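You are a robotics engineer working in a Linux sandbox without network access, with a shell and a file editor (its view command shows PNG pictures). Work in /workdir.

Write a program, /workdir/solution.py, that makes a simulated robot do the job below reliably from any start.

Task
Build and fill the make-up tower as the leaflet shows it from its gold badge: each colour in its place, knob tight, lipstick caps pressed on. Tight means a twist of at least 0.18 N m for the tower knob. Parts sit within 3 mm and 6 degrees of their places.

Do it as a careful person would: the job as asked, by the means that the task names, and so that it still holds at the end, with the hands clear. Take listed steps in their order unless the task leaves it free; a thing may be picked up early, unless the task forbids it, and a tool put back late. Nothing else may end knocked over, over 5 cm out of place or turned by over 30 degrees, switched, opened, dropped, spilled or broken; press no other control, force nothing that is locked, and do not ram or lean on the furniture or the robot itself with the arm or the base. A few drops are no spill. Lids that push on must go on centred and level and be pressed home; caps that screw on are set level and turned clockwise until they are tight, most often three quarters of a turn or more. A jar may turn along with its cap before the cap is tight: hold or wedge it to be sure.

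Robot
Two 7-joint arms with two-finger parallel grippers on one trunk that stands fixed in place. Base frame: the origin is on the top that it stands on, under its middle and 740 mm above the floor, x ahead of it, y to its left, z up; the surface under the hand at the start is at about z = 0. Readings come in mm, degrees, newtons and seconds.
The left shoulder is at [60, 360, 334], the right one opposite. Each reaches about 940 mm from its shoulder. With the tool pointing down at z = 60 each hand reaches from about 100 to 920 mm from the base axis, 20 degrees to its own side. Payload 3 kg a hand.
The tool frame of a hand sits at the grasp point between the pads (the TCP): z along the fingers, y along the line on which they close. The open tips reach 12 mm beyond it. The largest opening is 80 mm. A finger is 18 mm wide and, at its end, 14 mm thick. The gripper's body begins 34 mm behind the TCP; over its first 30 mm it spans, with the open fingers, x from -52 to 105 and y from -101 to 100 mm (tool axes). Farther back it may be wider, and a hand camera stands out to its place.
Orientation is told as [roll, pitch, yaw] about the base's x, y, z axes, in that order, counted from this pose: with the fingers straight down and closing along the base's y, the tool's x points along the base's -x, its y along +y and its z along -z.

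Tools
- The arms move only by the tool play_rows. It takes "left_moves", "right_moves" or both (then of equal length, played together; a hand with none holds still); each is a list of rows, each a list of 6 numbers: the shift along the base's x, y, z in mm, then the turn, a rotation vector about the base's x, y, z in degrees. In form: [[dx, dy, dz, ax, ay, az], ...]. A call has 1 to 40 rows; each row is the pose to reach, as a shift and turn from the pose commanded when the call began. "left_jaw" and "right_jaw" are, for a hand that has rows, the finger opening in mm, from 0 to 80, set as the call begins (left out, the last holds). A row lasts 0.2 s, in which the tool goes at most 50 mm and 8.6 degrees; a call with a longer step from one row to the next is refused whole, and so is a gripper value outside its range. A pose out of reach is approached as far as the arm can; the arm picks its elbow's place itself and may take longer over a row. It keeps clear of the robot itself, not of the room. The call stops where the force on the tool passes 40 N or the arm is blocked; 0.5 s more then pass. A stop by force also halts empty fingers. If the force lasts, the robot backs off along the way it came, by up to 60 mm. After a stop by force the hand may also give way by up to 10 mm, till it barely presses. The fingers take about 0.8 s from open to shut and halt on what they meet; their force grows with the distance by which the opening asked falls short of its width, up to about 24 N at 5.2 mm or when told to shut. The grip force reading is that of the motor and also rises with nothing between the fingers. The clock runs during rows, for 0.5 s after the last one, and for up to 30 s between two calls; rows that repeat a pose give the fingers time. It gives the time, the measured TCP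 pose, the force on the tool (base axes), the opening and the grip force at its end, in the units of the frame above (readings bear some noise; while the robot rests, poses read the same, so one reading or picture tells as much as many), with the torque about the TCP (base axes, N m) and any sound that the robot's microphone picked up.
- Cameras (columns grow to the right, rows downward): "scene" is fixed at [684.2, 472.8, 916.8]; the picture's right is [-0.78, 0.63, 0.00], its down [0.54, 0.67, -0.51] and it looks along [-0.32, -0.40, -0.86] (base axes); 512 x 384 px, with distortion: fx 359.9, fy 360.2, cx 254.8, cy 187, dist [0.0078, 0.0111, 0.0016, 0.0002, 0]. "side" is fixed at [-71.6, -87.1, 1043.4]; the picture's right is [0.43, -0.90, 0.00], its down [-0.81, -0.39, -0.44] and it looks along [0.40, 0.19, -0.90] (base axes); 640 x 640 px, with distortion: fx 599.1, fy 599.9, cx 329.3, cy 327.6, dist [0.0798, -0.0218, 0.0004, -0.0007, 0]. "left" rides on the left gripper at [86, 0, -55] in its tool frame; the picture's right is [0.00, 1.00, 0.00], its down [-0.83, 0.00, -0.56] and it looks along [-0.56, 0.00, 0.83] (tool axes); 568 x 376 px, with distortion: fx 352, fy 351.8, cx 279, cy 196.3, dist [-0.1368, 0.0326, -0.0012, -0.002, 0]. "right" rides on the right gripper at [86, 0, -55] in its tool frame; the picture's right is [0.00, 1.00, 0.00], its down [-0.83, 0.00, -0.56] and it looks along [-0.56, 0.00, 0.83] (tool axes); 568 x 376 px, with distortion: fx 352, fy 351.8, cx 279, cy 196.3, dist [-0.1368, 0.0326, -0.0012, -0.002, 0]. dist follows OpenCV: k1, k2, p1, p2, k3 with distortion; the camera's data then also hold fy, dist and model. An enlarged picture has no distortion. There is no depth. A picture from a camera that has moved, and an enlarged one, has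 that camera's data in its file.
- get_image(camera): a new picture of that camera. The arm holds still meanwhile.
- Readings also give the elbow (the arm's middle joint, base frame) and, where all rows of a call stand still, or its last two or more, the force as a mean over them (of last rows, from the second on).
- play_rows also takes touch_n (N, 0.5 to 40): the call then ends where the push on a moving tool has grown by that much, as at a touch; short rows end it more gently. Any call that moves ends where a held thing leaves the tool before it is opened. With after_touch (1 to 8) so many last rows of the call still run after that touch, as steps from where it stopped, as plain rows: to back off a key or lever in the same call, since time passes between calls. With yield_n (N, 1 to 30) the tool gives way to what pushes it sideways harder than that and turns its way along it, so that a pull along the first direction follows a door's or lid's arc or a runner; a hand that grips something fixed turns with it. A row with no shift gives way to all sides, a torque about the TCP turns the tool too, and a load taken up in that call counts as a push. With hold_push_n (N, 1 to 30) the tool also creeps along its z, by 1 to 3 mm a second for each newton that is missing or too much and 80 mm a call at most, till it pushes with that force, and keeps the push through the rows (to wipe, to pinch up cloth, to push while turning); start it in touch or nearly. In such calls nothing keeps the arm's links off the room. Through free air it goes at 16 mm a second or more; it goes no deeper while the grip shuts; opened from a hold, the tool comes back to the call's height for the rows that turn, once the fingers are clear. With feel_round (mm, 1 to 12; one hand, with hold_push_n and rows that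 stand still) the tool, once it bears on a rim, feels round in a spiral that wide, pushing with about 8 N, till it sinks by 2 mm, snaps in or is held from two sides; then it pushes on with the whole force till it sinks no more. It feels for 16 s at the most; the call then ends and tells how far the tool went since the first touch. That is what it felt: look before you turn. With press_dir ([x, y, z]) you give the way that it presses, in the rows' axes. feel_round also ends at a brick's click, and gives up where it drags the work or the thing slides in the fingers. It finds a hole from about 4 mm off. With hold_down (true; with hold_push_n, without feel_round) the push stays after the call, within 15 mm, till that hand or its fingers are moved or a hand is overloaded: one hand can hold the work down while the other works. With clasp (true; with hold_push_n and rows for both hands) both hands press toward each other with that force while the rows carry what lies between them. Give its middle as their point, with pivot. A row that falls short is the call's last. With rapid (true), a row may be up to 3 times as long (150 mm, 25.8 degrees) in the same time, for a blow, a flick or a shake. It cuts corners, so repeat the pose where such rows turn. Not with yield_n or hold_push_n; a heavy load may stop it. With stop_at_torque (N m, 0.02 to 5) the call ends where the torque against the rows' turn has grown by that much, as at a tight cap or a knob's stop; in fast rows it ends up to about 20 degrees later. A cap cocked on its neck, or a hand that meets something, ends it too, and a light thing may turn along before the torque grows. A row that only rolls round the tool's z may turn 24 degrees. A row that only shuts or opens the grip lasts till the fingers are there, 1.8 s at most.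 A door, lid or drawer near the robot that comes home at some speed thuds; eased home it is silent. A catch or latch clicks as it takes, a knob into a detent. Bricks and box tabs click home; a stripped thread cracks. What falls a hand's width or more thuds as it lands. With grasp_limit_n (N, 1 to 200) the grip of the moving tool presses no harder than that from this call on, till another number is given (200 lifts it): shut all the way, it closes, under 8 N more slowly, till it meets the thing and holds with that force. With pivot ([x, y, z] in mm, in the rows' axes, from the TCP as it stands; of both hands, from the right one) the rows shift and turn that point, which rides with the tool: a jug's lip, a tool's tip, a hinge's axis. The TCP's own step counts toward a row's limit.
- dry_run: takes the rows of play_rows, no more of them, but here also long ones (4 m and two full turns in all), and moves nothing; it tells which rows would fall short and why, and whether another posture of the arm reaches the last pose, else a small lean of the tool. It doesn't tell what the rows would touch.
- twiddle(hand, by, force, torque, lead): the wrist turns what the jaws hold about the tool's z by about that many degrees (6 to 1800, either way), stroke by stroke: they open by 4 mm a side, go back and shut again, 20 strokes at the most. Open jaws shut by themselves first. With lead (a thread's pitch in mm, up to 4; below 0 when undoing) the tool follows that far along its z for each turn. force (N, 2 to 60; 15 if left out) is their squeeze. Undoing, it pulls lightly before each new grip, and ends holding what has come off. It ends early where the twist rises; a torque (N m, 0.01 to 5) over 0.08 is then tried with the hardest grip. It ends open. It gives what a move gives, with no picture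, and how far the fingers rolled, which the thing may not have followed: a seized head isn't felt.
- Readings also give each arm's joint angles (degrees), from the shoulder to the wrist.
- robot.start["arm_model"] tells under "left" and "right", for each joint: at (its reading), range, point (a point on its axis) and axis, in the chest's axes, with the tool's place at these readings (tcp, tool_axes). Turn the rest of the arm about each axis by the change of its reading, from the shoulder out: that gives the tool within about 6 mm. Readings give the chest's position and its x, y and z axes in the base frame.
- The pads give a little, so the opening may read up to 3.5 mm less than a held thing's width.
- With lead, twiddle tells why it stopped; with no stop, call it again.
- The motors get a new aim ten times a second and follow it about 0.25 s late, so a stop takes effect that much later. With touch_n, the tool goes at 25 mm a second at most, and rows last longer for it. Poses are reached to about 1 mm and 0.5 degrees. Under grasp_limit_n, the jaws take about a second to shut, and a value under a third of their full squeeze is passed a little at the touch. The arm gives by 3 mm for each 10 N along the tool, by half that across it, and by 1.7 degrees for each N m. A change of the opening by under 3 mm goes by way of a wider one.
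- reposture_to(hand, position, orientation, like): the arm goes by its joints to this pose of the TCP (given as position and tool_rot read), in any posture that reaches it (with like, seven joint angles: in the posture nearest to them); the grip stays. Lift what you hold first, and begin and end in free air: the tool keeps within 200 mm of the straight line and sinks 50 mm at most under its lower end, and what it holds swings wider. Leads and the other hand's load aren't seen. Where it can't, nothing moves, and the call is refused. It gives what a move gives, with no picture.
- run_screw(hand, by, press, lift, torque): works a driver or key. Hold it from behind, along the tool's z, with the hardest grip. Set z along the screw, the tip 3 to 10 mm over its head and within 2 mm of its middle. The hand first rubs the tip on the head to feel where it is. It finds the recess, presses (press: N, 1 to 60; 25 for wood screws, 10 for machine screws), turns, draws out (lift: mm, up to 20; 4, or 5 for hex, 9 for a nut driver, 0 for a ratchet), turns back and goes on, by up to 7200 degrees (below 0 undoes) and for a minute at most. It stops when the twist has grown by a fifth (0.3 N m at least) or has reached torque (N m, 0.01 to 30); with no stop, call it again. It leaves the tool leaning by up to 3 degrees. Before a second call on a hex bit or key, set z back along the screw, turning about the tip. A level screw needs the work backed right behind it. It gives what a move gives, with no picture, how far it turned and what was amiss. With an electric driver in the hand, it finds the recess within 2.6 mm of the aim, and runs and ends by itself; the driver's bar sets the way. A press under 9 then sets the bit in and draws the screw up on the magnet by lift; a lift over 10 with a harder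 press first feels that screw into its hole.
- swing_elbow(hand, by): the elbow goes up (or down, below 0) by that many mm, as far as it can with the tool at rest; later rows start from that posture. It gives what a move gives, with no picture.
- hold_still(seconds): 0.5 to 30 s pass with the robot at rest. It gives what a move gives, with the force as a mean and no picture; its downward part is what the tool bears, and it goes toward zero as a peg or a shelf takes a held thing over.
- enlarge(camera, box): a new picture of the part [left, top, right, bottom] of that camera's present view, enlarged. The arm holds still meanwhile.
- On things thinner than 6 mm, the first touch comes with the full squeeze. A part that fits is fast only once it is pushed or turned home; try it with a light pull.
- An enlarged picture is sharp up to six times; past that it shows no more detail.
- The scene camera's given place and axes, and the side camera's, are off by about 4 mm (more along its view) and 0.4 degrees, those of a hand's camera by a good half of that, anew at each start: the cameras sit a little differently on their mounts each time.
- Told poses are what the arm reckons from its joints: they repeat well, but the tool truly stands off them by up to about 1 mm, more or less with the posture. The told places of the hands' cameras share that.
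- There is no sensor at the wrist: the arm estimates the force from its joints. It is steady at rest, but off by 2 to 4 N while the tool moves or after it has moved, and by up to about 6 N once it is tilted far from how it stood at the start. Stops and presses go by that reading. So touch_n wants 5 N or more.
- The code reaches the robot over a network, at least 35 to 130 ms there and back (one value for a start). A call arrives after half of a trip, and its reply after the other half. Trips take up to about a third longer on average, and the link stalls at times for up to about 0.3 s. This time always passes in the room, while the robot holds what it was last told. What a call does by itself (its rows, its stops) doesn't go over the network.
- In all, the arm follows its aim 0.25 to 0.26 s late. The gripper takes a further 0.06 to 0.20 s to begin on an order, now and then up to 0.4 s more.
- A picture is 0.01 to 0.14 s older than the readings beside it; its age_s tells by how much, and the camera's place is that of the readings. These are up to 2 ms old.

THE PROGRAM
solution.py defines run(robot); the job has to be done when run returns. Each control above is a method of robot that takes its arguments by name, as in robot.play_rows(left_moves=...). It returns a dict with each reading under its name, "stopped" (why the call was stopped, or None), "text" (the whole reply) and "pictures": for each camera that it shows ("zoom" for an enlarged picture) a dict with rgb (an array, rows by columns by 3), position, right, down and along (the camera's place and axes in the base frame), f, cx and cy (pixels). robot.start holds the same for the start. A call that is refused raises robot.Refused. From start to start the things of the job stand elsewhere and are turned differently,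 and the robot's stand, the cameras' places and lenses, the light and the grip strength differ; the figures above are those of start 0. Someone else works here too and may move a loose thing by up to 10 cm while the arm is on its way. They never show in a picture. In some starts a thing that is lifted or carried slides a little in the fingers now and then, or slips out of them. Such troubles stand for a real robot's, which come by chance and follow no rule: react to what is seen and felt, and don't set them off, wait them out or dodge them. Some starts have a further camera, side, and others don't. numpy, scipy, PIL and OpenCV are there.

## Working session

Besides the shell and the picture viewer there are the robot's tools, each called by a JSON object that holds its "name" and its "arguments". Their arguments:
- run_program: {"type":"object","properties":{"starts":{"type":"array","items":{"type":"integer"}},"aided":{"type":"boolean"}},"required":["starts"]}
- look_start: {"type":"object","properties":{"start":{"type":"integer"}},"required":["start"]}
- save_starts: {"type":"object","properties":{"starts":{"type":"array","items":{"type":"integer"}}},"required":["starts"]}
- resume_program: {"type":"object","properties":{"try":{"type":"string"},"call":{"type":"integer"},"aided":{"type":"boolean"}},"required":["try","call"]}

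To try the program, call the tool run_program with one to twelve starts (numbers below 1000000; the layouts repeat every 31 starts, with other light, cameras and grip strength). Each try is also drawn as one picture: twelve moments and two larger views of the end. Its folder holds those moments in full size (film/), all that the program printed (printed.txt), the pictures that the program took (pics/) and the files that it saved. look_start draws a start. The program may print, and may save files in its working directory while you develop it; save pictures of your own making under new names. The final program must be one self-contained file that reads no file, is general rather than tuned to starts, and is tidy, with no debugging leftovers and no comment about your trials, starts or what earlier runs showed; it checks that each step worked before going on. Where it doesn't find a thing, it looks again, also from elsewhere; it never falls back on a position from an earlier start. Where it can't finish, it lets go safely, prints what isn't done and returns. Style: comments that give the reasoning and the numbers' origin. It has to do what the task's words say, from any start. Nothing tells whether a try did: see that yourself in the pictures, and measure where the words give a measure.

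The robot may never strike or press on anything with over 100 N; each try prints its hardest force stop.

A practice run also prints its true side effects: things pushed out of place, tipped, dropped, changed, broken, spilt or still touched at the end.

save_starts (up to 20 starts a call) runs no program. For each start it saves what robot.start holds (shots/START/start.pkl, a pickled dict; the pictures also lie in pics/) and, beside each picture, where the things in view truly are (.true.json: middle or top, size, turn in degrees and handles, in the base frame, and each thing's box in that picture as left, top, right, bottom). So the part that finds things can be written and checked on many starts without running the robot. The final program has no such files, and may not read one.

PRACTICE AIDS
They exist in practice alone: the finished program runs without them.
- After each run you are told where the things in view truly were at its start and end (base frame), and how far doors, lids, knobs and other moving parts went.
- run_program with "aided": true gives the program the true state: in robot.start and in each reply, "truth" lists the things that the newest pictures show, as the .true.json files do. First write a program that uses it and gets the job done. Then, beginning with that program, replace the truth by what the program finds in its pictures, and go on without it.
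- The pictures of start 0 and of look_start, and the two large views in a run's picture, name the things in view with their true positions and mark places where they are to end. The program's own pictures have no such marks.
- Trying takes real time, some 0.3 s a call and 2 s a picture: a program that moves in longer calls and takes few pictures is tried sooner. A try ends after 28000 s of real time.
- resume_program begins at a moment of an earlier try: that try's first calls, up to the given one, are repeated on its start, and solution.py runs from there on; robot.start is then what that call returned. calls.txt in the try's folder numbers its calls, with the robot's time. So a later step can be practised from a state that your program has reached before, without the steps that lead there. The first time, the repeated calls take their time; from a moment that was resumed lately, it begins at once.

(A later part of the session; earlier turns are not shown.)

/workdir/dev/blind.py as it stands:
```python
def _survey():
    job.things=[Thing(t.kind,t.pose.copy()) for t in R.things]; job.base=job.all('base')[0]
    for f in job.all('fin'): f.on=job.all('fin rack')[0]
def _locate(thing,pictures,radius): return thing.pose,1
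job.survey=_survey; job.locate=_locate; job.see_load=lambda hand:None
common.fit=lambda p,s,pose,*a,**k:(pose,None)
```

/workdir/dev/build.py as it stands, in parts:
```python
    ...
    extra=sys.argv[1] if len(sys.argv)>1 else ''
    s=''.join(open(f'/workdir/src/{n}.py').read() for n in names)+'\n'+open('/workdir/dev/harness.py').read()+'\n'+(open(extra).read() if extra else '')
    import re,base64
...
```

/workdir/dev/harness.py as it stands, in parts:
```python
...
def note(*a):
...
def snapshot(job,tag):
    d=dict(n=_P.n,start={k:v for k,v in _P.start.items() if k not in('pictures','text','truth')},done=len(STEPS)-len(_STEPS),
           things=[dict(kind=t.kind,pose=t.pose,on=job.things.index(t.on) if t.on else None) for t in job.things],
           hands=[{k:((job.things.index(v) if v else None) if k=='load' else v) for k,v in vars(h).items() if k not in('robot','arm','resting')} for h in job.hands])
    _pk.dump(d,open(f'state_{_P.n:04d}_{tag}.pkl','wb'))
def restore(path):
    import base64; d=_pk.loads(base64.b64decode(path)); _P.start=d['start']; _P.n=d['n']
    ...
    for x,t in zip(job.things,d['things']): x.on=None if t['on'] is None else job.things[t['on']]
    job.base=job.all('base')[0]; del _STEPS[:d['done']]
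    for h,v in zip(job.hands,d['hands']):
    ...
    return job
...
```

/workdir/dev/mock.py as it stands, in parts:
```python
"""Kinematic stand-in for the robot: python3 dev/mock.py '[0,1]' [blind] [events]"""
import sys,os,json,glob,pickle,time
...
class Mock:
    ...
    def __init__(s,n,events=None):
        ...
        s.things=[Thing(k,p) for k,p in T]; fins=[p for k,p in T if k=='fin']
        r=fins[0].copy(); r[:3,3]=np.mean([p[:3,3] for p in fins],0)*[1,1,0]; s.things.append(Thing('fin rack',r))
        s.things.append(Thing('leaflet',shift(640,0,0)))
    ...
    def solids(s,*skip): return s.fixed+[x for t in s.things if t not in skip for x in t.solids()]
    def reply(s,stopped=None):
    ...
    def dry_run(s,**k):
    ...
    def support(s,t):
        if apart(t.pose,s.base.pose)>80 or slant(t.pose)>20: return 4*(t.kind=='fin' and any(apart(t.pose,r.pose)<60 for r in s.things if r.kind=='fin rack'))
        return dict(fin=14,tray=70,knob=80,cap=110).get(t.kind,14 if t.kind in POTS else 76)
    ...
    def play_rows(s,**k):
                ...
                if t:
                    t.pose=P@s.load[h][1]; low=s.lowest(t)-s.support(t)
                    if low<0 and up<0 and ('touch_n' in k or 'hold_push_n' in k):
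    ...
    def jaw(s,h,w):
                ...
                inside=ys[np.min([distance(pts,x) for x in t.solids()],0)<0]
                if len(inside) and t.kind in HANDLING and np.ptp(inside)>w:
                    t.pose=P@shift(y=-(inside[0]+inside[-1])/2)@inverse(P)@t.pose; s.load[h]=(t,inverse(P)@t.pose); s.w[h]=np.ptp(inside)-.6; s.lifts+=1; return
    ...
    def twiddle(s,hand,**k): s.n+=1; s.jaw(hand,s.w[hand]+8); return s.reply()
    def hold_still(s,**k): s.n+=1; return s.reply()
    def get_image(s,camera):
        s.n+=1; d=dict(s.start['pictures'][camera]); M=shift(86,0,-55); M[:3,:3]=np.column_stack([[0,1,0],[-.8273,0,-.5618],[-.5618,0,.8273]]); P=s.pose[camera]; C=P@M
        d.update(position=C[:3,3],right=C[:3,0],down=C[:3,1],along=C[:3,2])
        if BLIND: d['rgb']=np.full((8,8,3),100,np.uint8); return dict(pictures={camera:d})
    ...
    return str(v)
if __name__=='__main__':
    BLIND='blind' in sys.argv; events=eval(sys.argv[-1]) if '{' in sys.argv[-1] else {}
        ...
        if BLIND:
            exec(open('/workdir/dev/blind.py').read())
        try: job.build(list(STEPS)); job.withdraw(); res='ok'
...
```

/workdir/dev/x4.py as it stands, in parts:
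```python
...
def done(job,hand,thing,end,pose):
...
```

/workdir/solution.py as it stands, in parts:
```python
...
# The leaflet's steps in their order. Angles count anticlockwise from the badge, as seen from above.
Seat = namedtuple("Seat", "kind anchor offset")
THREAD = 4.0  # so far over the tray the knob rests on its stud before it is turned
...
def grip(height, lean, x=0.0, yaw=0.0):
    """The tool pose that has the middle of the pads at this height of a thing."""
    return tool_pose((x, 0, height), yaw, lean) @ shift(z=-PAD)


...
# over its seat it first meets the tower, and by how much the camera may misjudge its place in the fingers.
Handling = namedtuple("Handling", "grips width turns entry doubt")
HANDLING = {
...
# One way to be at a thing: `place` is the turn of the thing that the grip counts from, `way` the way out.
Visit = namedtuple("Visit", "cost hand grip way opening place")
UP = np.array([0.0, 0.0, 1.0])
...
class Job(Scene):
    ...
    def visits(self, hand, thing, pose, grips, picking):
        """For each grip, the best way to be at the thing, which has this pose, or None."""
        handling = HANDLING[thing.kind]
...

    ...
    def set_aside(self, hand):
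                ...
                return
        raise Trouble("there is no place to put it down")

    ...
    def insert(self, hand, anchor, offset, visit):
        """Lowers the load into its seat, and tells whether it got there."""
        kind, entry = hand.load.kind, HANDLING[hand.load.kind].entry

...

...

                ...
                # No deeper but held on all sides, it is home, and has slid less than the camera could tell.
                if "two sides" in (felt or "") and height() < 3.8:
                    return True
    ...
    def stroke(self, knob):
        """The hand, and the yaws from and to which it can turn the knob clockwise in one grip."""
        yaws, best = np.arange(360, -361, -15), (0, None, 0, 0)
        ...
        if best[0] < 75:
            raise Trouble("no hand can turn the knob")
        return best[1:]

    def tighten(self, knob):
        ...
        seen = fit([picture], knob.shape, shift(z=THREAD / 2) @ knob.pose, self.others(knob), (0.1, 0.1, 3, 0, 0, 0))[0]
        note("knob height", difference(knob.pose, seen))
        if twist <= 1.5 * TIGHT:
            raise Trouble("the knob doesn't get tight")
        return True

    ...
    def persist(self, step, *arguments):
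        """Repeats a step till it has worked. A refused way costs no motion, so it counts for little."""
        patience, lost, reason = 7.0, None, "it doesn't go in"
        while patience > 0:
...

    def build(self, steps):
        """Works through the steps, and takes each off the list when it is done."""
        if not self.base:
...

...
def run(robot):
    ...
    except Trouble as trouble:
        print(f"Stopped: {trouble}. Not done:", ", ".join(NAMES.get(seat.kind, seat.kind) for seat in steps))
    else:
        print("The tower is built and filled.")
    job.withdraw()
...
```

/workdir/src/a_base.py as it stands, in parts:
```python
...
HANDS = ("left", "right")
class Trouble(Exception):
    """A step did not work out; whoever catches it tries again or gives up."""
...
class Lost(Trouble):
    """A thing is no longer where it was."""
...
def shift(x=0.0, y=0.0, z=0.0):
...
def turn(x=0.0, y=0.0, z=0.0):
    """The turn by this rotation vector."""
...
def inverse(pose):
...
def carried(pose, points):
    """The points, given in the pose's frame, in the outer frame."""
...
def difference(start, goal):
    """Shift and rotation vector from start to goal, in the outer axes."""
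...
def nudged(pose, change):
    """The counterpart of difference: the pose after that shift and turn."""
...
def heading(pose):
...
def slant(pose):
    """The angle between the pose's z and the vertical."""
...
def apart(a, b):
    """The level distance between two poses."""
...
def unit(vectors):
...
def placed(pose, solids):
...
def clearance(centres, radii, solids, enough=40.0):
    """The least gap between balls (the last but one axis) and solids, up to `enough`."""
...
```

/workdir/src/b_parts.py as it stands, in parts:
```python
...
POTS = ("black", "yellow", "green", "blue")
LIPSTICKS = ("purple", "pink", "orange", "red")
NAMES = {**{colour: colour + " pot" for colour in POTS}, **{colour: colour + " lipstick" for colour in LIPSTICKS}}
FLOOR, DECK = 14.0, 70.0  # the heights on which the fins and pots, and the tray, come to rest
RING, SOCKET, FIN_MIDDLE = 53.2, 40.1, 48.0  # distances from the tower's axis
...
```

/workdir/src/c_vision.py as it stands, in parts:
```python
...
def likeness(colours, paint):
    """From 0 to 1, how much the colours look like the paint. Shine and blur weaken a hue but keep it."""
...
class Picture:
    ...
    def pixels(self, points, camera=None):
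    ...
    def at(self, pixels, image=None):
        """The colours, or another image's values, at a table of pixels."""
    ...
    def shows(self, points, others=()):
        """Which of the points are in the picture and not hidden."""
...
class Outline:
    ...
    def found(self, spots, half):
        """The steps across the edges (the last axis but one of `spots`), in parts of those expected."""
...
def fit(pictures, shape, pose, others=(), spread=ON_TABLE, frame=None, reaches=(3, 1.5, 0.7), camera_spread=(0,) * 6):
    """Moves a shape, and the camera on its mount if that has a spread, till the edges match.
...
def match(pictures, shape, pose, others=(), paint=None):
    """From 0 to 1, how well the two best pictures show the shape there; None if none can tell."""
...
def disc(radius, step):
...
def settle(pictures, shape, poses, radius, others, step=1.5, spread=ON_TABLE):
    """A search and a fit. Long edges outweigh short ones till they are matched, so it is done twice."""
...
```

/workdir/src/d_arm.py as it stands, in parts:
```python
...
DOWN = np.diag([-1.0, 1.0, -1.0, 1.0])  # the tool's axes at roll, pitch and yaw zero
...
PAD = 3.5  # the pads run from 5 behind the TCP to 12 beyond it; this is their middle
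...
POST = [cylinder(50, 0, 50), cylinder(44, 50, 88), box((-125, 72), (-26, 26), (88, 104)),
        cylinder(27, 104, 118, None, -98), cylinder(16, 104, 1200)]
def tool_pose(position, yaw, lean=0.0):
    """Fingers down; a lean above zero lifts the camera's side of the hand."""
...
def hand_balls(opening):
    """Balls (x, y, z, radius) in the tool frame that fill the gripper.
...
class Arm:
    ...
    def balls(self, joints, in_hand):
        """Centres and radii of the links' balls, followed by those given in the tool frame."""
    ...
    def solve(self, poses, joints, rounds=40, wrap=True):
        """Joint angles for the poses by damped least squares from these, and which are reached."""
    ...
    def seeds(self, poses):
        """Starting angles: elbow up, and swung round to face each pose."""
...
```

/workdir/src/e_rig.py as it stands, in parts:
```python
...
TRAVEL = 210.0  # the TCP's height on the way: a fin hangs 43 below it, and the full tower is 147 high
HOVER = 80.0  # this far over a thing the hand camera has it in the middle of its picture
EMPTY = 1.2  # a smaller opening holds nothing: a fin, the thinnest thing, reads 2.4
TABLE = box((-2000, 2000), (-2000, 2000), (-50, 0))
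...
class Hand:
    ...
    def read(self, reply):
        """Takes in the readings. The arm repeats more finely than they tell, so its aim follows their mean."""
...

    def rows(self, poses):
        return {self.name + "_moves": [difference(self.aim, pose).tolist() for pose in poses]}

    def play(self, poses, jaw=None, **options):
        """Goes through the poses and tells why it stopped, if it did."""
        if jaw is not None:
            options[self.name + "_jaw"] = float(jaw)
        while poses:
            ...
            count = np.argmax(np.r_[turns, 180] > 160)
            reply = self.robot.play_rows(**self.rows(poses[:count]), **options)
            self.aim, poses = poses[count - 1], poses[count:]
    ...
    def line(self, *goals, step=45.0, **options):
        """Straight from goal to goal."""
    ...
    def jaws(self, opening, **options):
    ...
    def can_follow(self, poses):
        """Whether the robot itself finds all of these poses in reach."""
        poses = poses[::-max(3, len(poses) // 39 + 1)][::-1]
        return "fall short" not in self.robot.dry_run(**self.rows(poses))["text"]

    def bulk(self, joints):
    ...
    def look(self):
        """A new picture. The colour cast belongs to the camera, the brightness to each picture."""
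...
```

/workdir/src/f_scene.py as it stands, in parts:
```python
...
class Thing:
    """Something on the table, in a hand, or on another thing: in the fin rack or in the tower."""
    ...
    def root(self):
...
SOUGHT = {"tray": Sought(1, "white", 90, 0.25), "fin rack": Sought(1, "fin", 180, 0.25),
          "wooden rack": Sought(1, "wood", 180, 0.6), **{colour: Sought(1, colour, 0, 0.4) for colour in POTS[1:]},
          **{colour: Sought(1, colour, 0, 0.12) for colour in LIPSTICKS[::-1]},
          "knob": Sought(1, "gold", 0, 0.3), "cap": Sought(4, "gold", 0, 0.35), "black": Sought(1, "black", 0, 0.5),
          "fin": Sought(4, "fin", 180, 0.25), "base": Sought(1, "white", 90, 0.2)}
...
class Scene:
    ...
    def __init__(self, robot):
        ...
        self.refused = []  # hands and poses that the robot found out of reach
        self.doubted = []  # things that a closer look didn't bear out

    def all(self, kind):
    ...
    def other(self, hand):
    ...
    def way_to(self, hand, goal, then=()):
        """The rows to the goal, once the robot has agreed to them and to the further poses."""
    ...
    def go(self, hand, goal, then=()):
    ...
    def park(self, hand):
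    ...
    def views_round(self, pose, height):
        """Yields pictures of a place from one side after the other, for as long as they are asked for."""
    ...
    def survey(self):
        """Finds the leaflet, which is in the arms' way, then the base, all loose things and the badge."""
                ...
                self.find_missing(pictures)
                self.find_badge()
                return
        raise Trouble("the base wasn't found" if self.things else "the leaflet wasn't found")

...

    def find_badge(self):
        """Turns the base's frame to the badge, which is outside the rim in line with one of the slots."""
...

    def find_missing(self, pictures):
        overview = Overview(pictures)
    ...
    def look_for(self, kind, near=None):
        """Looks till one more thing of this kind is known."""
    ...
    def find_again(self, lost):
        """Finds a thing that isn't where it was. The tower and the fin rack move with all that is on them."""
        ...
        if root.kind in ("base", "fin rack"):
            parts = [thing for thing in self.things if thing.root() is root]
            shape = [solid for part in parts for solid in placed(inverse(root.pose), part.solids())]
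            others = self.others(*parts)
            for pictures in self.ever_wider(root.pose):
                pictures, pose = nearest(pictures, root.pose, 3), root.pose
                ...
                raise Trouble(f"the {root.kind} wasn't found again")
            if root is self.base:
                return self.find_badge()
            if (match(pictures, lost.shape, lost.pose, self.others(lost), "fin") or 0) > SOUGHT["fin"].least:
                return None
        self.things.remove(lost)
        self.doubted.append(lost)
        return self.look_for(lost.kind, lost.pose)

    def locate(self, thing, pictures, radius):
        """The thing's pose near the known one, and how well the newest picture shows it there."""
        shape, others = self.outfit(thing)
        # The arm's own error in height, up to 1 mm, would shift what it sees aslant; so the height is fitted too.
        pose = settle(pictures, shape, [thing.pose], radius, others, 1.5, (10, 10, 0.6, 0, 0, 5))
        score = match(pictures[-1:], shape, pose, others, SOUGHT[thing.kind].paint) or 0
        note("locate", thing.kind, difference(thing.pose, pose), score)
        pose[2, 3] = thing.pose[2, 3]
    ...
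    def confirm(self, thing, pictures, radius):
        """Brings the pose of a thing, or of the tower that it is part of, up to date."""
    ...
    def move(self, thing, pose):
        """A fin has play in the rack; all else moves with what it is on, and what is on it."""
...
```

```bash
cd /workdir; cp src/g_job.py dev/g_job_v1.py; cat > src/g_job.py <<'E'


# ---------------------------------------------------------------- building the tower

# The leaflet's steps in their order. Angles count anticlockwise from the badge, as seen from above.
Seat = namedtuple("Seat", "kind anchor offset")
THREAD = 4.0  # so far over the tray the knob rests on its stud before it is turned
STEPS = [*[Seat("fin", "base", turn(z=angle) @ shift(FIN_MIDDLE, 0, FLOOR)) for angle in (0, 90, 180, 270)],
         *[Seat(colour, "base", turn(z=angle) @ shift(RING, 0, FLOOR))
           for colour, angle in zip(POTS, (45, 225, 135, 315))],
         Seat("tray", "base", shift(z=DECK)), Seat("knob", "tray", shift(z=6 + THREAD)),
         *[Seat(colour, "tray", turn(z=angle) @ shift(SOCKET, 0, 6))
           for colour, angle in zip(LIPSTICKS, (90, 180, 270, 0))],
         *[Seat("cap", "tray", turn(z=angle) @ shift(SOCKET, 0, 6 + 34)) for angle in (90, 180, 270, 0)]]


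def grip(height, lean, x=0.0, yaw=0.0):
    """The tool pose that has the middle of the pads at this height of a thing."""
    return tool_pose((x, 0, height), yaw, lean) @ shift(z=-PAD)


def lying_grips(height):
    """Slanted along a lying thing, so that it can be turned upright, and shallow, to keep off the table."""
    return [grip(height, lean, 3.5 * np.sign(lean)) for lean in (45, 53, 60, 66, -45, -53, -60)]


LEANS = (0, 15, -15, 30, -30, 45, -45, 60)
# The grips on a thing when it stands and when it lies, its width between the pads, the number of turns
# that leave it the same, how far over its seat it first meets the tower, and below which height it is
# past every rim. A part that has slid down in the fingers stops that much higher.
Handling = namedtuple("Handling", "standing lying width turns entry inside")
HANDLING = {
    "fin": Handling([grip(40, lean) for lean in LEANS], [], 3, 2, 54, 9),
    # Held by a socket and sticking out sideways, the tray leaves half of the camera's view free.
    "tray": Handling([grip(16 + 0.1 * abs(lean), lean, SOCKET, yaw) for lean in LEANS for yaw in (90, 270)],
                     [], 27.8, 4, 20, 2),
    "knob": Handling([grip(27, lean) for lean in LEANS], lying_grips(27), 26, 24, 10, 2.5),
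    "cap": Handling([grip(23, lean) for lean in LEANS], lying_grips(25), 20.6, 24, 30, 14),
    **{colour: Handling([grip(29, lean) for lean in (*LEANS, 22, -22)], lying_grips(27), 39.2, 24, 5, 2)
       for colour in POTS},
    **{colour: Handling([grip(27, lean) for lean in LEANS], lying_grips(26), 20, 24, 16, 12) for colour in LIPSTICKS},
}
POST_GRIPS = [grip(60, lean, 0, yaw) for lean in (0, 15, -15, 30) for yaw in (45, 135, 225, 315)]  # between the fins
POST_WIDTH = 36.8  # over its corners

# One way to be at a thing: `place` is the turn of the thing that the grip counts from, `way` the way out.
Visit = namedtuple("Visit", "cost hand grip way opening place")
Plan = namedtuple("Plan", "cost thing start end")
UP = np.array([0.0, 0.0, 1.0])
TOUCH = 7.0  # N; the force reading wanders by up to 4 N while the arm moves
SLIDE = 13.0  # a thing that slides further than this is out of the pads
TIGHT = 0.18  # N m


class Job(Scene):

    # ------------------------------------------------------------ choosing grips

    def visits(self, hand, thing, pose, grips, picking):
        """For each grip, the best way to be at the thing, which has this pose, or None."""
        handling = HANDLING[thing.kind]
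        places = np.array([turn(z=360 * k / handling.turns) for k in range(handling.turns)])
        tools = (pose @ places)[None] @ np.reshape(grips, (-1, 1, 4, 4))
        best = [None] * len(grips)
        for margin, slanted in ((14, False), (14, True), (8, False), (8, True)) if picking else ((4, False),):
            wanted = [k for k, visit in enumerate(best) if visit is None or visit.cost > 3]
            flat = tools[wanted].reshape(-1, 4, 4)
            ways = -flat[:, :3, 2] if slanted else np.tile(UP, (len(flat), 1))
            # From straight above, a steeply leaning hand would have the thing behind its own fingers.
            sensible = ways[:, 2] < 0.99 if slanted else flat[:, 2, 0] < 0.6 + (not picking)
            sensible &= (ways[:, 2] > 0.45) & (flat[:, 2, 2] < -0.2) & (np.abs(flat[:, 2, 1]) < 0.1)
            if not sensible.any():
                continue
            costs = np.full(len(flat), np.inf)
            costs[sensible] = self.costs(hand, flat[sensible], ways[sensible], handling.width + margin, thing)
            costs += 0.3 * slanted + picking * (14 - margin) / 6
            costs += Rotation.from_matrix(flat[:, :3, :3] @ DOWN[:3, :3]).magnitude() / 9
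            for row, k in enumerate(wanted):
                n = row * len(places) + costs.reshape(-1, len(places))[row].argmin()
                if costs[n] < (best[k].cost if best[k] else np.inf):
                    best[k] = Visit(costs[n], hand, grips[k], ways[n], handling.width + margin, places[n % len(places)])
        return best

    def visit_with_load(self, hand, pose):
        return self.visits(hand, hand.load, pose, [inverse(hand.held)], False)[0]

    def plan(self, things, seat):
        """The best way to take one of the things to the seat; its end is None if the grip has to change."""
        plans, handling, reached = [], HANDLING[things[0].kind], False
        for hand in self.hands:
            for grips, lying in ((handling.standing, False), (handling.lying, True)):
                posed = [thing for thing in things if (slant(thing.pose) > 45) == lying]
                ends = self.visits(hand, things[0], seat, grips, False) if posed or not lying else []
                reached |= any(ends)
                for thing in posed:
                    for start, end in zip(self.visits(hand, thing, thing.pose, grips, True), ends):
                        # A fin can't be stood on the table on the way.
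                        if start and (end or thing.kind != "fin" and self.spot(hand, thing, start.grip)):
                            cost = start.cost + min(end.cost if end else np.inf, 12) + slant(start.grip @ DOWN) / 15
                            plans.append(Plan(cost, thing, start, end))
        return min(plans, key=lambda plan: plan.cost) if plans and reached else None

    def spot(self, hand, thing, held_by):
        """A free place that both hands reach, to stand a thing on, and the visit there; None if there is none."""
        if thing.kind == "fin":
            poses = [slot for slot in self.slots if all(apart(slot, fin.pose) > 9 for fin in self.all("fin") if fin.on)]
        else:
            spots = np.array([(x, y, 10) for x in range(250, 560, 20) for y in range(-400, 401, 20)], float)
            room = clearance(spots[:, None], np.zeros(1), self.others(thing), 130)
            order = np.argsort(np.hypot(spots[:, 0] - 400, spots[:, 1]) / 8 - room)
            poses = [shift(*spot[:2]) for spot in spots[order[:24:4]]]
        visits = ((pose, self.visits(hand, thing, pose, [held_by], False)[0]) for pose in poses)
        return next((found for found in visits if found[1]), None)

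    # ------------------------------------------------------------ taking, holding and letting go

    def fetch(self, seat):
        """Picks up a thing for the seat, and tells with which hand."""
        anchor, = self.all(seat.anchor)
        if not (things := [thing for thing in self.all(seat.kind) if thing.root() is not self.base]):
            self.look_for(seat.kind)
            return self.fetch(seat)
        plan = self.plan(things, anchor.pose @ seat.offset)
        if not plan and anchor is self.base:
            self.move_tower(lambda: self.plan(things, anchor.pose @ seat.offset))
            plan = self.plan(things, anchor.pose @ seat.offset)
        if not plan:
            raise Trouble(f"no grip was found for the {NAMES.get(seat.kind, seat.kind)}")
        _, thing, start, end = plan
        note("plan", seat.kind, start.hand.name, thing.pose, slant(start.grip @ DOWN), start.cost, end and end.cost, start.opening, start.way)
        if end:
            tool = anchor.pose @ seat.offset @ end.place @ end.grip
            self.way_to(end.hand, shift(z=HOVER) @ tool, [tool])
        hand, racked = start.hand, thing.on
        self.grasp(thing, start, HANDLING[thing.kind].width)
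        if racked:
            self.slots.append(thing.pose)
        # The pads have put it in their middle.
        held = inverse(hand.aim) @ thing.pose @ start.place
        held[1, 3] -= (held @ start.grip)[1, 3]
        hand.load, hand.held, thing.on = thing, held, None
        hand.line(shift(*HOVER * start.way) @ hand.aim, step=20)
        return hand

    def grasp(self, thing, visit, width):
        """Comes down to the thing with two more looks at it, and shuts the fingers on it."""
        hand = visit.hand

        def tool(height=0.0):
            return shift(*height * visit.way) @ thing.pose @ visit.place @ visit.grip

        # A fin shows little edge-on, so the first look at it is from beside.
        self.go(hand, tool(HOVER) @ shift(y=35 * (thing.kind == "fin")), [tool(HOVER / 2), tool()])
        pictures = [hand.look()]
        self.confirm(thing, pictures, 12)
        hand.line(tool(52), jaw=visit.opening)
        pictures.append(hand.look())
        self.confirm(thing, pictures, 2)
        touched = hand.line(tool(), step=5, touch_n=TOUCH + 1)
        if not touched:
            hand.jaws(0, grasp_limit_n=200)
        note("grasp", touched, hand.width, difference(tool(), hand.pose), hand.force)
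        # The pads give, so that the opening reads up to 3.5 less than the width.
        if touched or not max(EMPTY, width - 3.5) < hand.width < width + 1.5:
            hand.jaws(visit.opening)
            hand.line(tool(HOVER), step=15)
            raise Lost(thing)

    def release(self, hand, opening):
        thing, hand.load = hand.load, None
        hand.jaws(opening)
        hand.line(shift(z=HOVER) @ hand.aim, step=15)
        return thing

    def set_aside(self, hand):
        """Stands the load on the table, or a fin in its rack, to take it anew."""
        if not (found := self.spot(hand, hand.load, inverse(hand.held))):
            raise Trouble("there is no place to put it down")
        pose, visit = found[0] @ found[1].place, found[1]
        self.go(hand, shift(z=HOVER) @ pose @ visit.grip, [pose @ visit.grip])
        hand.line(shift(z=30) @ pose @ visit.grip)
        hand.line(shift(z=-3) @ pose @ visit.grip, step=3, touch_n=TOUCH)
        note("aside", difference(pose @ visit.grip, hand.pose))
        thing = self.release(hand, visit.opening + 8)
        thing.pose, thing.on = pose, self.all("fin rack")[0] if thing.kind == "fin" else None

    def move_tower(self, serves):
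        """Turns the tower by its post, and brings it nearer to the middle, so that `serves` finds a plan."""
        base, start = self.base, self.base.pose
        parts = [thing for thing in self.things if thing.root() is base]
        # It is lifted only just off the table, so its rim has to keep 25 from all things on the way.
        ways = start[:3, 3] + 10 * UP + disc(160, 10)[:, None] * np.linspace(0, 1, 9)[:, None]
        room = clearance(ways[:, :, None], np.zeros(1), self.others(*parts), 112)
        spots = ways[room.min(1) >= room[0, 0] - 1, -1, :2]
        spot = spots[(np.linalg.norm(spots - (380, 0), axis=1).clip(60) + np.linalg.norm(spots - start[:2, 3], axis=1) / 3).argmin()]
        options, tools = [], start @ np.array(POST_GRIPS)
        for angle in (0, 45, -45, 90, -90, 135, -135):
            path = [nudged(start, share * np.r_[spot - start[:2, 3], 0, 0, 0, angle]) for share in np.linspace(0, 1, 5)]
            costs = np.zeros((2, len(tools)))
            for pose in path:
                self.move(base, pose)
                costs += [self.costs(hand, pose @ np.array(POST_GRIPS), np.tile(UP, (len(tools), 1)), 44, base)
                          for hand in self.hands]
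            plan = np.isfinite(costs).any() and serves()
            self.move(base, start)
            for (h, k), cost in np.ndenumerate(costs):
                arm, poses = self.hands[h].arm, np.array(path) @ POST_GRIPS[k]
                if plan and cost < np.inf and np.abs(np.diff(arm.solve(poses, arm.seeds(poses))[0][:, 6])).max() < 90:
                    cost = cost / len(path) + plan.cost + abs(angle) / 60 + slant(POST_GRIPS[k] @ DOWN) / 15
                    options.append((cost, self.hands[h], POST_GRIPS[k], path))
        if not options:
            raise Trouble("the tower can't be turned so that the next place is in reach")
        cost, hand, held_by, path = min(options, key=lambda option: option[0])
        note("TOWER", hand.name, cost, start, path[-1], slant(held_by @ DOWN))
        self.way_to(hand, shift(z=HOVER) @ start @ held_by, [pose @ held_by for pose in path])
        self.grasp(base, Visit(cost, hand, held_by, UP, 46, np.eye(4)), POST_WIDTH)
        stopped = hand.line(*[shift(z=8) @ pose @ held_by for pose in (base.pose, *path[1:])], step=15)
        self.move(base, shift(z=-8) @ hand.aim @ inverse(held_by))
        hand.line(shift(z=-1) @ base.pose @ held_by, step=2, touch_n=TOUCH + 3)
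        self.release(hand, 46)
        note("moved", stopped, base.pose)
        self.confirm(base, [hand.look()], 12)

    # ------------------------------------------------------------ fitting

    def insert(self, hand, anchor, offset, visit):
        """Lowers the load into its seat, and tells whether it got there."""
        kind, handling = hand.load.kind, HANDLING[hand.load.kind]

        def tool(height, out=0.0):
            return anchor.pose @ offset @ shift(out, 0, height) @ visit.place @ inverse(hand.held)

        def height():
            return hand.pose[2, 3] - tool(0)[2, 3]

        # A fin has 1 mm to spare at each end. It passes the post's top a little outward, and then leans
        # on the post to pass the rim, which it meets 12 over its seat.
        stages = [(57, 2.5), (34, 2.5), (31, -1), (8, -0.7)] if kind == "fin" else [(handling.entry + 3, 0)]
        self.go(hand, tool(handling.entry + 50), [tool(0)])
        pictures = [hand.look()]
        self.confirm(anchor, pictures, 12)
        hand.line(tool(handling.entry + 22, stages[0][1]))
        pictures.append(hand.look())
        self.confirm(anchor, pictures, 2)
        touched = hand.line(*[tool(*stage) for stage in stages], tool(-2.5), step=3, touch_n=TOUCH)
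        note("down", bool(touched), difference(tool(0), hand.pose), hand.force, hand.heard)
        for _ in range(0 if kind == "fin" else 3):
            if height() < handling.inside:
                break
            felt = hand.play([hand.aim] * 5, hold_push_n=9, feel_round=3, press_dir=[0, 0, -1]) or ""
            note("FELT", felt[:50], difference(tool(0), hand.pose), hand.force, hand.heard)
            if "two sides" in felt and height() < SLIDE:
                return True
        if height() < handling.inside:
            return True
        hand.line(shift(z=handling.entry + 25) @ hand.aim, step=8)
        return False

    def press_cap(self, hand):
        """A cap snaps on at about 5 N."""
        before = hand.pose
        hand.play([hand.aim] * 6, hold_push_n=14, press_dir=[0, 0, -1])
        note("pressed", difference(before, hand.pose), hand.force, hand.heard)

    def sits(self, thing, pictures):
        """Whether one of the pictures shows the thing in its seat."""
        for picture in pictures:
            if thing.kind != "tray":
                self.confirm(thing.on, [picture], 12)
            pose, score = self.locate(thing, [picture], 2, 3)
            if score > 0.6 * SOUGHT[thing.kind].least and apart(pose, thing.pose) < 3:
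                return True
        return False

    def install(self, seat):
        """Fills the seat, unless an earlier attempt did, and looks whether the part is in it."""
        anchor, = self.all(seat.anchor)
        thing = next((thing for thing in self.all(seat.kind)
                      if thing.on is anchor and apart(thing.pose, anchor.pose @ seat.offset) < 5), None)
        pictures = []
        if not thing:
            hand = next((hand for hand in self.hands if hand.load), None) or self.fetch(seat)
            for _ in range(2):
                visit = self.visit_with_load(hand, anchor.pose @ seat.offset)
                if visit and self.insert(hand, anchor, seat.offset, visit):
                    break
            else:
                note("ASIDE")
                self.set_aside(hand)
                return False
            if seat.kind == "cap":
                self.press_cap(hand)
            thing = self.release(hand, visit.opening)
            thing.pose, thing.on = anchor.pose @ seat.offset, anchor
            pictures = [hand.look()]
        if not self.sits(thing, itertools.chain(pictures, itertools.islice(self.views_round(thing.pose, 260), 3))):
            raise Lost(thing)
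        return True

    # ------------------------------------------------------------ tightening the knob

    def stroke(self, knob):
        """The hand, and the yaws from and to which it can turn the knob clockwise in one grip."""
        yaws, best = np.arange(360, -361, -15), (0, None, 0, 0)
        tools = np.array([shift(*knob.pose[:3, 3]) @ grip(26, 0, 0, yaw) for yaw in yaws])
        for hand in self.hands:
            free = self.costs(hand, tools, np.tile(UP, (len(tools), 1)), 38, knob) < 6
            rolls = hand.arm.solve(tools, hand.arm.seeds(tools))[0][:, 6]
            first = 0
            for k, yaw in enumerate(yaws):
                if not free[k] or not free[k - 1] or abs(rolls[k] - rolls[k - 1]) > 90:
                    first = k
                elif best[0] < yaws[first] - yaw <= 270:
                    best = yaws[first] - yaw, hand, yaws[first], yaw
        if best[0] < 75:
            raise Trouble("no hand can turn the knob")
        return best[1:]

    def tighten(self, knob):
        """Turns the knob stroke by stroke, till it bears one and a half times the twist that is asked for.

        The table alone holds the tower against no more than about that twist, so the hand presses down
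        while it turns: by 3.5 mm, which is 12 N. A 20 N grip slips at some 0.4 N m and spares the thread.
        """
        hand, first, last = self.stroke(knob)
        note("stroke", hand.name, first, last)

        def tool(yaw, height=0.0):  # the hand follows the thread's pitch of 0.7
            return shift(*knob.pose[:3, 3] + UP * (height + (yaw - first) / 500)) @ grip(26, 0, 0, yaw)

        def roll(start, end, step, height=0.0):
            return [tool(yaw, height) for yaw in np.linspace(start, end, int(abs(end - start) / step) + 2)]

        self.go(hand, tool(first, 60), roll(first, last, 8))
        pictures = [hand.look()]
        self.confirm(knob.on, pictures, 12)
        hand.line(tool(first, 30), jaw=38)
        self.confirm(knob.on, pictures + [hand.look()], 2)
        missed = hand.line(tool(first), step=5, touch_n=TOUCH + 1)
        twist, end = 0.0, last + 15  # the last 15 degrees are kept for the final twist
        for _ in range(0, 9 * 360, first - end):  # it takes a little over six turns
            if not missed:
                hand.jaws(0, grasp_limit_n=20)
            if missed or not 22.5 < hand.width < 27.5:
                self.release(hand, 38)
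                raise Lost(knob)
            hand.play([tool(first, -3.5)])
            note("pressing", hand.force)
            stopped = hand.play(roll(first, end, 12, -3.5), stop_at_torque=1.5 * TIGHT)
            yaw = end + (heading(hand.aim @ DOWN) - end + 20) % 360 - 20
            note("turned", first - yaw, stopped and stopped[:60], hand.force, hand.torque, hand.heard)
            if stopped:
                hand.play(roll(yaw, yaw - 15, 2, -3.5))
                yaw -= 15
                # The torque reading has an offset, which shows once the fingers are open.
                twist = hand.steady_torque()[2]
            hand.play([tool(yaw)], 38)
            if stopped:
                twist -= hand.steady_torque()[2]
                note("twist", twist, hand.heard)
                if twist > 1.5 * TIGHT:
                    break
            hand.play(roll(yaw, first, 22))
        hand.line(shift(z=45) @ hand.aim, step=15)
        picture = hand.look()
        self.confirm(knob.on, [picture], 12)
        knob.pose = knob.on.pose @ shift(z=6)
        seen = fit([picture], knob.shape, shift(z=THREAD / 2) @ knob.pose, self.others(knob), (0.1, 0.1, 3, 0, 0, 0))[0]
        note("knob height", difference(knob.pose, seen))
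        if twist <= 1.5 * TIGHT:
            raise Trouble("the knob doesn't get tight")
        return True

    # ------------------------------------------------------------ the whole job

    def persist(self, step, *arguments):
        """Repeats a step till it has worked. A refused way costs no motion, so it counts for little."""
        patience, lost, reason = 7.0, None, "it doesn't go in"
        while patience > 0:
            try:
                if lost:
                    lost, thing = None, lost
                    self.find_again(thing)
                if step(*arguments):
                    return
                patience -= 1
            except Trouble as trouble:
                note("TROUBLE", repr(trouble))
                patience -= 0.2 if isinstance(trouble, OutOfReach) else 1
                lost, reason = getattr(trouble, "thing", None), str(trouble)
        raise Trouble(reason)

    def build(self, steps):
        """Works through the steps, and takes each off the list when it is done."""
        if not self.base:
            self.survey()
        while steps:
            self.persist(self.install, steps[0])
            if steps[0].kind == "knob":
                self.persist(self.tighten, *self.all("knob"))
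            steps.pop(0)
            note("DONE", len(STEPS) - len(steps))

    def withdraw(self):
        for hand in self.hands:
            if hand.load:
                self.set_aside(hand)
            self.park(hand)


def run(robot):
    job, steps = Job(robot), list(STEPS)
    try:
        job.build(steps)
    except Trouble as trouble:
        print(f"Stopped: {trouble}. Not done:", ", ".join(NAMES.get(seat.kind, seat.kind) for seat in steps))
    else:
        print("The tower is built and filled.")
    job.withdraw()
E
python3 - <<'E'
import re
s=open('src/e_rig.py').read()
s=s.replace('''    def rows(self, poses):
        return {self.name + "_moves": [difference(self.aim, pose).tolist() for pose in poses]}
''','''    def rows(self, poses):
        """Past half a turn a rotation vector flips over, but the robot wants it carried on."""
        rows = np.array([difference(self.aim, pose) for pose in poses])
        for before, spin in zip(rows[:, 3:], rows[1:, 3:]):
            spin[:] = min(spin, spin - 360 * unit(spin), key=lambda same: np.linalg.norm(same - before))
        return rows
''')
s=s.replace('''self.robot.play_rows(**self.rows(poses[:count]), **options)''','''self.robot.play_rows(**{self.name + "_moves": self.rows(poses[:count]).tolist()}, **options)''')
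s=s.replace('''        poses = poses[::-max(3, len(poses) // 39 + 1)][::-1]
        return "fall short" not in self.robot.dry_run(**self.rows(poses))["text"]
''','''        rows = self.rows(poses)[::-max(3, len(poses) // 39 + 1)][::-1]
        return "fall short" not in self.robot.dry_run(**{self.name + "_moves": rows.tolist()})["text"]

    def steady_torque(self):
        """The mean of a few readings at rest; a single one is off by about 0.05 N m."""
        torques = []
        for _ in range(4):
            self.read(self.robot.hold_still(seconds=0.5))
            torques.append(self.torque)
        note("torques", np.array(torques)[:, 2])
        return np.mean(torques, 0)
''')
open('src/e_rig.py','w').write(s)
s=open('src/f_scene.py').read()
s=s.replace('''        self.doubted = []''','''        self.slots = []  # where fins were taken from the rack
        self.doubted = []''')
s=s.replace("def locate(self, thing, pictures, radius):","def locate(self, thing, pictures, radius, rise=0.6):").replace("(10, 10, 0.6, 0, 0, 5))","(10, 10, rise, 0, 0, 5))")
s=s.replace('''note("locate", thing.kind,''','''note("locate" if rise < 1 else "sits", thing.kind,''')
old=s[s.index("    def find_badge(self):"):s.index("    def find_missing(")]
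new='''    def whole(self, root):
        """The shape of a thing with all that is on it, and all other solids."""
        parts = [thing for thing in self.things if thing.root() is root]
        return [solid for part in parts for solid in placed(inverse(root.pose), part.solids())], self.others(*parts)

    def find_badge(self):
        """Turns the base's frame to the badge, which is outside the rim in line with a slot. Tells if it was seen."""
        base, pictures = self.base, []
        shape, others = self.whole(base)
        patch = np.array([turn(z=angle)[:3, 0] * 88 + [0, 0, z] for angle in range(-7, 8, 2) for z in (8, 12, 16)])
        for picture in self.views_round(base.pose, 225):
            pictures.append(picture)
            if len(pictures) < 2:
                continue
            pose = fit(pictures, base.shape[:2], base.pose, others, reaches=(8, 4, 2))[0]
            pose = settle(pictures[-3:], shape, [pose @ turn(z=yaw) for yaw in range(-45, 45, 3)], 2, others, 2)
            scores = np.zeros(4)
            for k, view in itertools.product(range(4), pictures):
                points = carried(pose @ turn(z=90 * k), patch)
                shown = view.shows(points, others + placed(pose, shape))
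                if unit(view.camera[:3, 3] - points[0]) @ (pose @ turn(z=90 * k))[:3, 0] > 0.2 and shown.mean() > 0.4:
                    scores[k] = max(scores[k], likeness(view.at(view.pixels(points[shown])[None]), "gold").mean())
            note("badge", pose, scores, match(pictures, shape, pose, others))
            # The badge shows as 0.7 or more, the bare rim as next to nothing.
            if scores.max() > 0.35 + np.sort(scores)[-2]:
                self.move(base, pose @ turn(z=90 * scores.argmax()))
                return True
        return False

'''
s=s.replace(old,new)
s=s.replace('''                self.find_badge()
                return
''','''                if not self.find_badge():
                    raise Trouble("the badge wasn't found")
                return
''')
s=s.replace('''            parts = [thing for thing in self.things if thing.root() is root]
            shape = [solid for part in parts for solid in placed(inverse(root.pose), part.solids())]
            others = self.others(*parts)
            for pictures''','''            shape, others = self.whole(root)
            for pictures''')
s=s.replace('''            if root is self.base:
                return self.find_badge()
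            if (match(pictures, lost.shape, lost.pose, self.others(lost), "fin") or 0) > SOUGHT["fin"].least:
                return None
        self.things.remove(lost)
        self.doubted.append(lost)
        return self.look_for(lost.kind, lost.pose)
''','''            if root is self.base:
                self.find_badge()
            sought = SOUGHT[lost.kind]
            score = match(pictures, lost.shape, lost.pose, self.others(lost), sought.paint) or 0
            note("still there", lost.kind, score)
            if lost is root or any(thing.on is lost for thing in self.things) or score > sought.least:
                return
        self.things.remove(lost)
        self.doubted.append(lost)
        self.look_for(lost.kind, lost.pose)
''')
open('src/f_scene.py','w').write(s)
s=open('dev/harness.py').read()
s=s.replace("done=len(STEPS)-len(_STEPS),","done=len(STEPS)-len(_STEPS),slots=job.slots,").replace("    job.base=job.all('base')[0]; del","    job.slots=d.get('slots',[]); job.base=job.all('base')[0]; del")
open('dev/harness.py','w').write(s)
s=open('dev/blind.py').read().replace("def _locate(thing,pictures,radius)","def _locate(thing,pictures,radius,rise=0)")
open('dev/blind.py','w').write(s)
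s=open('dev/mock.py').read()
s=s.replace("    def hold_still(s,**k): s.n+=1; return s.reply()","    def hold_still(s,**k):\n        s.n+=1; r=s.reply()\n        for h in HANDS: r[h+'_ft_torque']=[0,0,.4*bool(s.load[h])]\n        return r")
s=s.replace("if len(inside) and t.kind in HANDLING and np.ptp(inside)>w:","if len(inside) and (t.kind in HANDLING or t.kind=='base') and np.ptp(inside)>w:")
s=s.replace("                    t.pose=P@s.load[h][1]; low=","                    if t.kind=='base':\n                        for x in s.things:\n                            if x is not t and apart(x.pose,t.pose)<80: x.pose=P@s.load[h][1]@inverse(t.pose)@x.pose\n                    t.pose=P@s.load[h][1]; low=")
s=s.replace("        if apart(t.pose,s.base.pose)>80 or","        if t.kind=='base': return 0\n        if apart(t.pose,s.base.pose)>80 or")
open('dev/mock.py','w').write(s)
E
(OMP_NUM_THREADS=1 timeout 560 python3 dev/mock.py '[3,7,12,0]' blind > /tmp/a.txt 2>&1 &  OMP_NUM_THREADS=1 timeout 560 python3 dev/mock.py '[17,13,6,28]' blind > /tmp/b.txt 2>&1; wait); cat /tmp/a.txt /tmp/b.txt | cut -c1-260; grep "TOWER\|ASIDE" /tmp/mock{3,7,12,0,17,13,6,28}.txt
```

```text
3 Traceback (most recent call last):
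  File "/workdir/dev/mock.py", line 131, in <module>
    try: job.build(list(STEPS)); job.withdraw(); res='ok'
         ~~~~~~~~~^^^^^^^^^^^^^
  File "/workdir/src/g_job.py", line 398, in build
    self.persist(self.install, steps[0])
    ~~~~~~~~~~~~^^^^^^^^^^^^^^^^^^^^^^^^
  File "/workdir/src/g_job.py", line 391, in persist
    raise Trouble(reason)
common.Trouble: it doesn't go in
 calls 257 sim 318 cpu 33 []
7 Traceback (most recent call last):
  File "/workdir/dev/mock.py", line 131, in <module>
    try: job.build(list(STEPS)); job.withdraw(); res='ok'
         ~~~~~~~~~^^^^^^^^^^^^^
  File "/workdir/src/g_job.py", line 398, in build
    self.persist(self.install, steps[0])
    ~~~~~~~~~~~~^^^^^^^^^^^^^^^^^^^^^^^^
  File "/workdir/src/g_job.py", line 391, in persist
    raise Trouble(reason)
common.Trouble: the tower can't be turned so that the next place is in reach
 calls 106 sim 119 cpu 113 []
12 ok calls 402 sim 482 cpu 56 []
0 ok calls 383 sim 468 cpu 49 ['40 dry right [233. 169. 148.] [  59.   17.   18.  142.   28.   -9. -210.]']
17 ok calls 396 sim 474 cpu 46 ['376 dry right [ 214. -270.  134.] [ 84. -36. -62. 172. -38.  68.  19.]']
13 Traceback (most recent call last):
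  File "/workdir/dev/mock.py", line 131, in <module>
    try: job.build(list(STEPS)); job.withdraw(); res='ok'
         ~~~~~~~~~^^^^^^^^^^^^^
  File "/workdir/src/g_job.py", line 398, in build
    self.persist(self.install, steps[0])
    ~~~~~~~~~~~~^^^^^^^^^^^^^^^^^^^^^^^^
  File "/workdir/src/g_job.py", line 391, in persist
    raise Trouble(reason)
common.Trouble: the tower can't be turned so that the next place is in reach
 calls 16 sim 17 cpu 22 ['2 dry right [ 142. -166.   63.] [119.  -0. -42. 172. -54.  35. -13.]', '14 right short [ 143. -166.   90.] [ 17. -98. 102. 172.  89. 101. -75.]', '16 dry right [ 143. -166.  121.] [ 16. -98.  93. 172.  79. 101. -76.]']
6 ok calls 379 sim 471 cpu 43 []
28 ok calls 409 sim 487 cpu 47 []
/tmp/mock3.txt:19 TOWER right 12.9 <250.0 230.0 0.0|-3.0> <280.0 230.0 0.0|-93.0> 0.00
/tmp/mock3.txt:53 TOWER right 13.1 <280.0 230.0 0.0|-93.0> <300.0 230.0 0.0|177.0> 0.00
/tmp/mock3.txt:167 ASIDE
/tmp/mock3.txt:181 ASIDE
/tmp/mock3.txt:195 ASIDE
/tmp/mock3.txt:209 ASIDE
/tmp/mock3.txt:223 ASIDE
/tmp/mock3.txt:237 ASIDE
/tmp/mock3.txt:251 ASIDE
/tmp/mock7.txt:19 TOWER left 3.9 <250.0 -200.0 0.0|-180.0> <260.0 -160.0 0.0|-135.0> 0.00
/tmp/mock7.txt:86 TOWER left 11.1 <260.0 -160.0 0.0|-135.0> <260.0 -150.0 0.0|-90.0> 0.00
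/tmp/mock12.txt:91 TOWER left 8.6 <321.0 -223.0 0.0|5.0> <321.0 -213.0 0.0|95.0> 0.00
/tmp/mock12.txt:124 TOWER left 8.3 <321.0 -213.0 -0.0|95.0> <321.0 -213.0 -0.0|5.0> 0.00
/tmp/mock12.txt:243 ASIDE
/tmp/mock0.txt:78 TOWER right 7.8 <199.0 34.0 0.0|-175.0> <339.0 54.0 0.0|-175.0> 0.00
/tmp/mock17.txt:113 TOWER left 9.0 <202.0 -91.0 0.0|65.0> <322.0 -51.0 0.0|65.0> 0.00
/tmp/mock17.txt:235 ASIDE
/tmp/mock13.txt:0 TOWER right 12.0 <143.0 -167.0 0.0|-83.0> <143.0 -167.0 0.0|7.0> 30.0
/tmp/mock13.txt:2 TOWER right 24.9 <143.0 -167.0 0.0|-83.0> <143.0 -167.0 0.0|-38.0> 15.0
/tmp/mock6.txt:134 TOWER right 7.9 <174.0 37.0 0.0|-93.0> <294.0 47.0 0.0|-93.0> 0.00
/tmp/mock28.txt:74 TOWER left 8.0 <195.0 -106.0 0.0|-124.0> <225.0 -46.0 0.0|-79.0> 0.00
/tmp/mock28.txt:251 ASIDE
```

```bash
cd /workdir; grep "plan\|TROUBLE" /tmp/mock3.txt | tail -9 | cut -c1-150; grep "plan\|TROUBLE" /tmp/mock13.txt | head -5| cut -c1-150; cat > dev/t21.py <<'E'
import sys; sys.path.insert(0,'/workdir/dev')
from mock import *
import mock; mock.BLIND=True
def table(job,hand,tools,opening,skip,labels):
    st=np.repeat(tools[:,None],7,1); st[...,2,3]+=[0,10,22,36,55,80,80]; st[:,-1,2,3]=np.maximum(st[:,-1,2,3],TRAVEL)
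    b=hand_balls(opening); C=b[:,:3]@st[...,:3,:3].swapaxes(-1,-2)+st[...,None,:3,3]
    gp=clearance(C,b[:,3],POST).min(1); gf=clearance(C,b[:,3],[s for h in job.hands for s in h.arm.foot]).min(1)
    gt=clearance(C,b[:,3],[TABLE]+[s for t in job.things if t is not skip for s in t.solids()]).min(1)
    P=st[:,[0,-2,-1]].reshape(-1,4,4); q,re=hand.arm.solve(P,hand.arm.seeds(P),25); c,r=hand.arm.balls(q,b[b[:,3]>20])
    oth=(clearance(c[:,11:],r[11:],job.other(hand).resting,70)).reshape(-1,3); pole=clearance(c[:,11:],r[11:],POST[-1:],50).reshape(-1,3)
    for k,l in enumerate(labels): print(hand.name,l,'post %.0f foot %.0f things %.0f'%(gp[k],gf[k],gt[k]),'other',oth[k].round(),'pole',pole[k].round(),re.reshape(-1,3)[k]*1,q[3*k].round())
if __name__=='__main__':
    R=Mock(13); job=Job(R); job.things=[Thing(t.kind,t.pose.copy()) for t in R.things]; job.base=job.all('base')[0]
    L=[(l,y) for l in (0,30) for y in (45,135,225,315)]
    for h in job.hands: table(job,h,np.array([job.base.pose@grip(60,l,0,y) for l,y in L]),44,job.base,[(l,(y-83+180)%360-180) for l,y in L])
E
OMP_NUM_THREADS=1 python3 dev/t21.py
```

```text
123 plan yellow left <383.1 495.0 0.0|0.2> 30.0 0.89 3.7 53.2 [0.00 0.00 1.00]
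141 plan green left <158.8 471.7 0.0|2.3> 30.0 3.2 2.76 53.2 [0.00 0.00 1.00]
159 plan blue left <501.2 497.8 0.0|0.5> 0.00 0.83 None 53.2 [0.00 0.00 1.00]
173 plan blue left <510.0 -240.0 0.0|0.0> 0.00 0.83 None 53.2 [0.00 0.00 1.00]
187 plan blue left <510.0 -240.0 0.0|0.0> 0.00 0.83 None 53.2 [0.00 0.00 1.00]
201 plan blue left <510.0 -240.0 0.0|0.0> 0.00 0.83 None 53.2 [0.00 0.00 1.00]
215 plan blue left <510.0 -240.0 0.0|0.0> 0.00 0.83 None 53.2 [0.00 0.00 1.00]
229 plan blue left <510.0 -240.0 0.0|0.0> 0.00 0.83 None 53.2 [0.00 0.00 1.00]
243 plan blue left <510.0 -240.0 0.0|0.0> 0.00 0.83 None 53.2 [0.00 0.00 1.00]
2 TROUBLE OutOfReach('the right hand has no way there')
15 plan fin right <230.0 -15.0 4.0|-88.0> 60.0 12.7 3.3 11 [-0.03 0.87 0.50]
16 TROUBLE OutOfReach('the right hand has no way there')
16 TROUBLE Trouble("the tower can't be turned so that the next place is in reach")
16 TROUBLE Trouble("the tower can't be turned so that the next place is in reach")
left (0, -38) post 40 foot 40 things 40 other [ 34.  -6. -18.] pole [39. 39. 39.] [1 1 1] [ 81.  25.  -0. 130.  -0.  25.  43.]
left (0, 52) post 40 foot 40 things 40 other [ 34.  34. -20.] pole [39. 39. 39.] [0 0 0] [ 81.  25.  -0. 130.  -0.  25. 133.]
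left (0, 142) post 40 foot 40 things 40 other [ 34.  -6. -18.] pole [39. 39. 39.] [1 1 1] [  81.   25.   -0.  130.   -0.   25. -137.]
left (0, -128) post 40 foot 40 things 40 other [34. 34. 34.] pole [39. 39. 39.] [1 1 1] [ 81.  25.  -0. 130.  -0.  25. -47.]
left (30, -38) post 40 foot 38 things 40 other [ -4.   1. -21.] pole [50. 50. 50.] [1 1 1] [ 75.  35.   1. 110.  20.  62.  24.]
left (30, 52) post 40 foot 40 things 40 other [45. 30. 18.] pole [50. 47. 50.] [1 1 1] [ 70.  25.  12. 131.  80.  17.  55.]
left (30, 142) post 40 foot 40 things 37 other [66. 36.  3.] pole [28. 26. -1.] [1 1 1] [ 94.  26. -14. 131. -84.  14. -55.]
left (30, -128) post 40 foot 4 things 40 other [-20. -68. -50.] pole [6. 5. 7.] [1 1 1] [ 88.  34.  -1. 111. -22.  60. -26.]
right (0, -38) post 40 foot 40 things 40 other [70 70 70] pole [50. 50. 50.] [0 0 0] [ 162.   -4. -130.  172.  -95.    2. -185.]
right (0, 52) post 40 foot 40 things 40 other [70 70 70] pole [50. 50. 50.] [0 0 0] [ 162.   -3. -129.  172.  -94.    2.   84.]
right (0, 142) post 40 foot 40 things 40 other [70 70 70] pole [50. 50. 50.] [0 0 0] [ 162.   -4. -131.  172.  -95.    2.   -5.]
right (0, -128) post 40 foot 40 things 40 other [70 70 70] pole [50. 50. 50.] [0 0 0] [ 162.   -5. -132.  172.  -96.    3.  -94.]
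right (30, -38) post 40 foot 38 things 40 other [70 70 70] pole [50. 50. 44.] [0 0 0] [ 25.   4.  33. 172.  89.  28.   8.]
right (30, 52) post 40 foot 40 things 40 other [70 70 70] pole [50. 50. 50.] [1 1 1] [ 64.   1.   0. 169.   9.  40.   3.]
right (30, 142) post 40 foot 40 things 37 other [70 70 70] pole [50. 50. 50.] [1 1 1] [157. -20. -88. 172. -72.  52.  -2.]
right (30, -128) post 40 foot 4 things 40 other [70 70 70] pole [50. 50. 50.] [0 0 0] [ -10.  -12.   91.  172. -162.   17.   15.]
```

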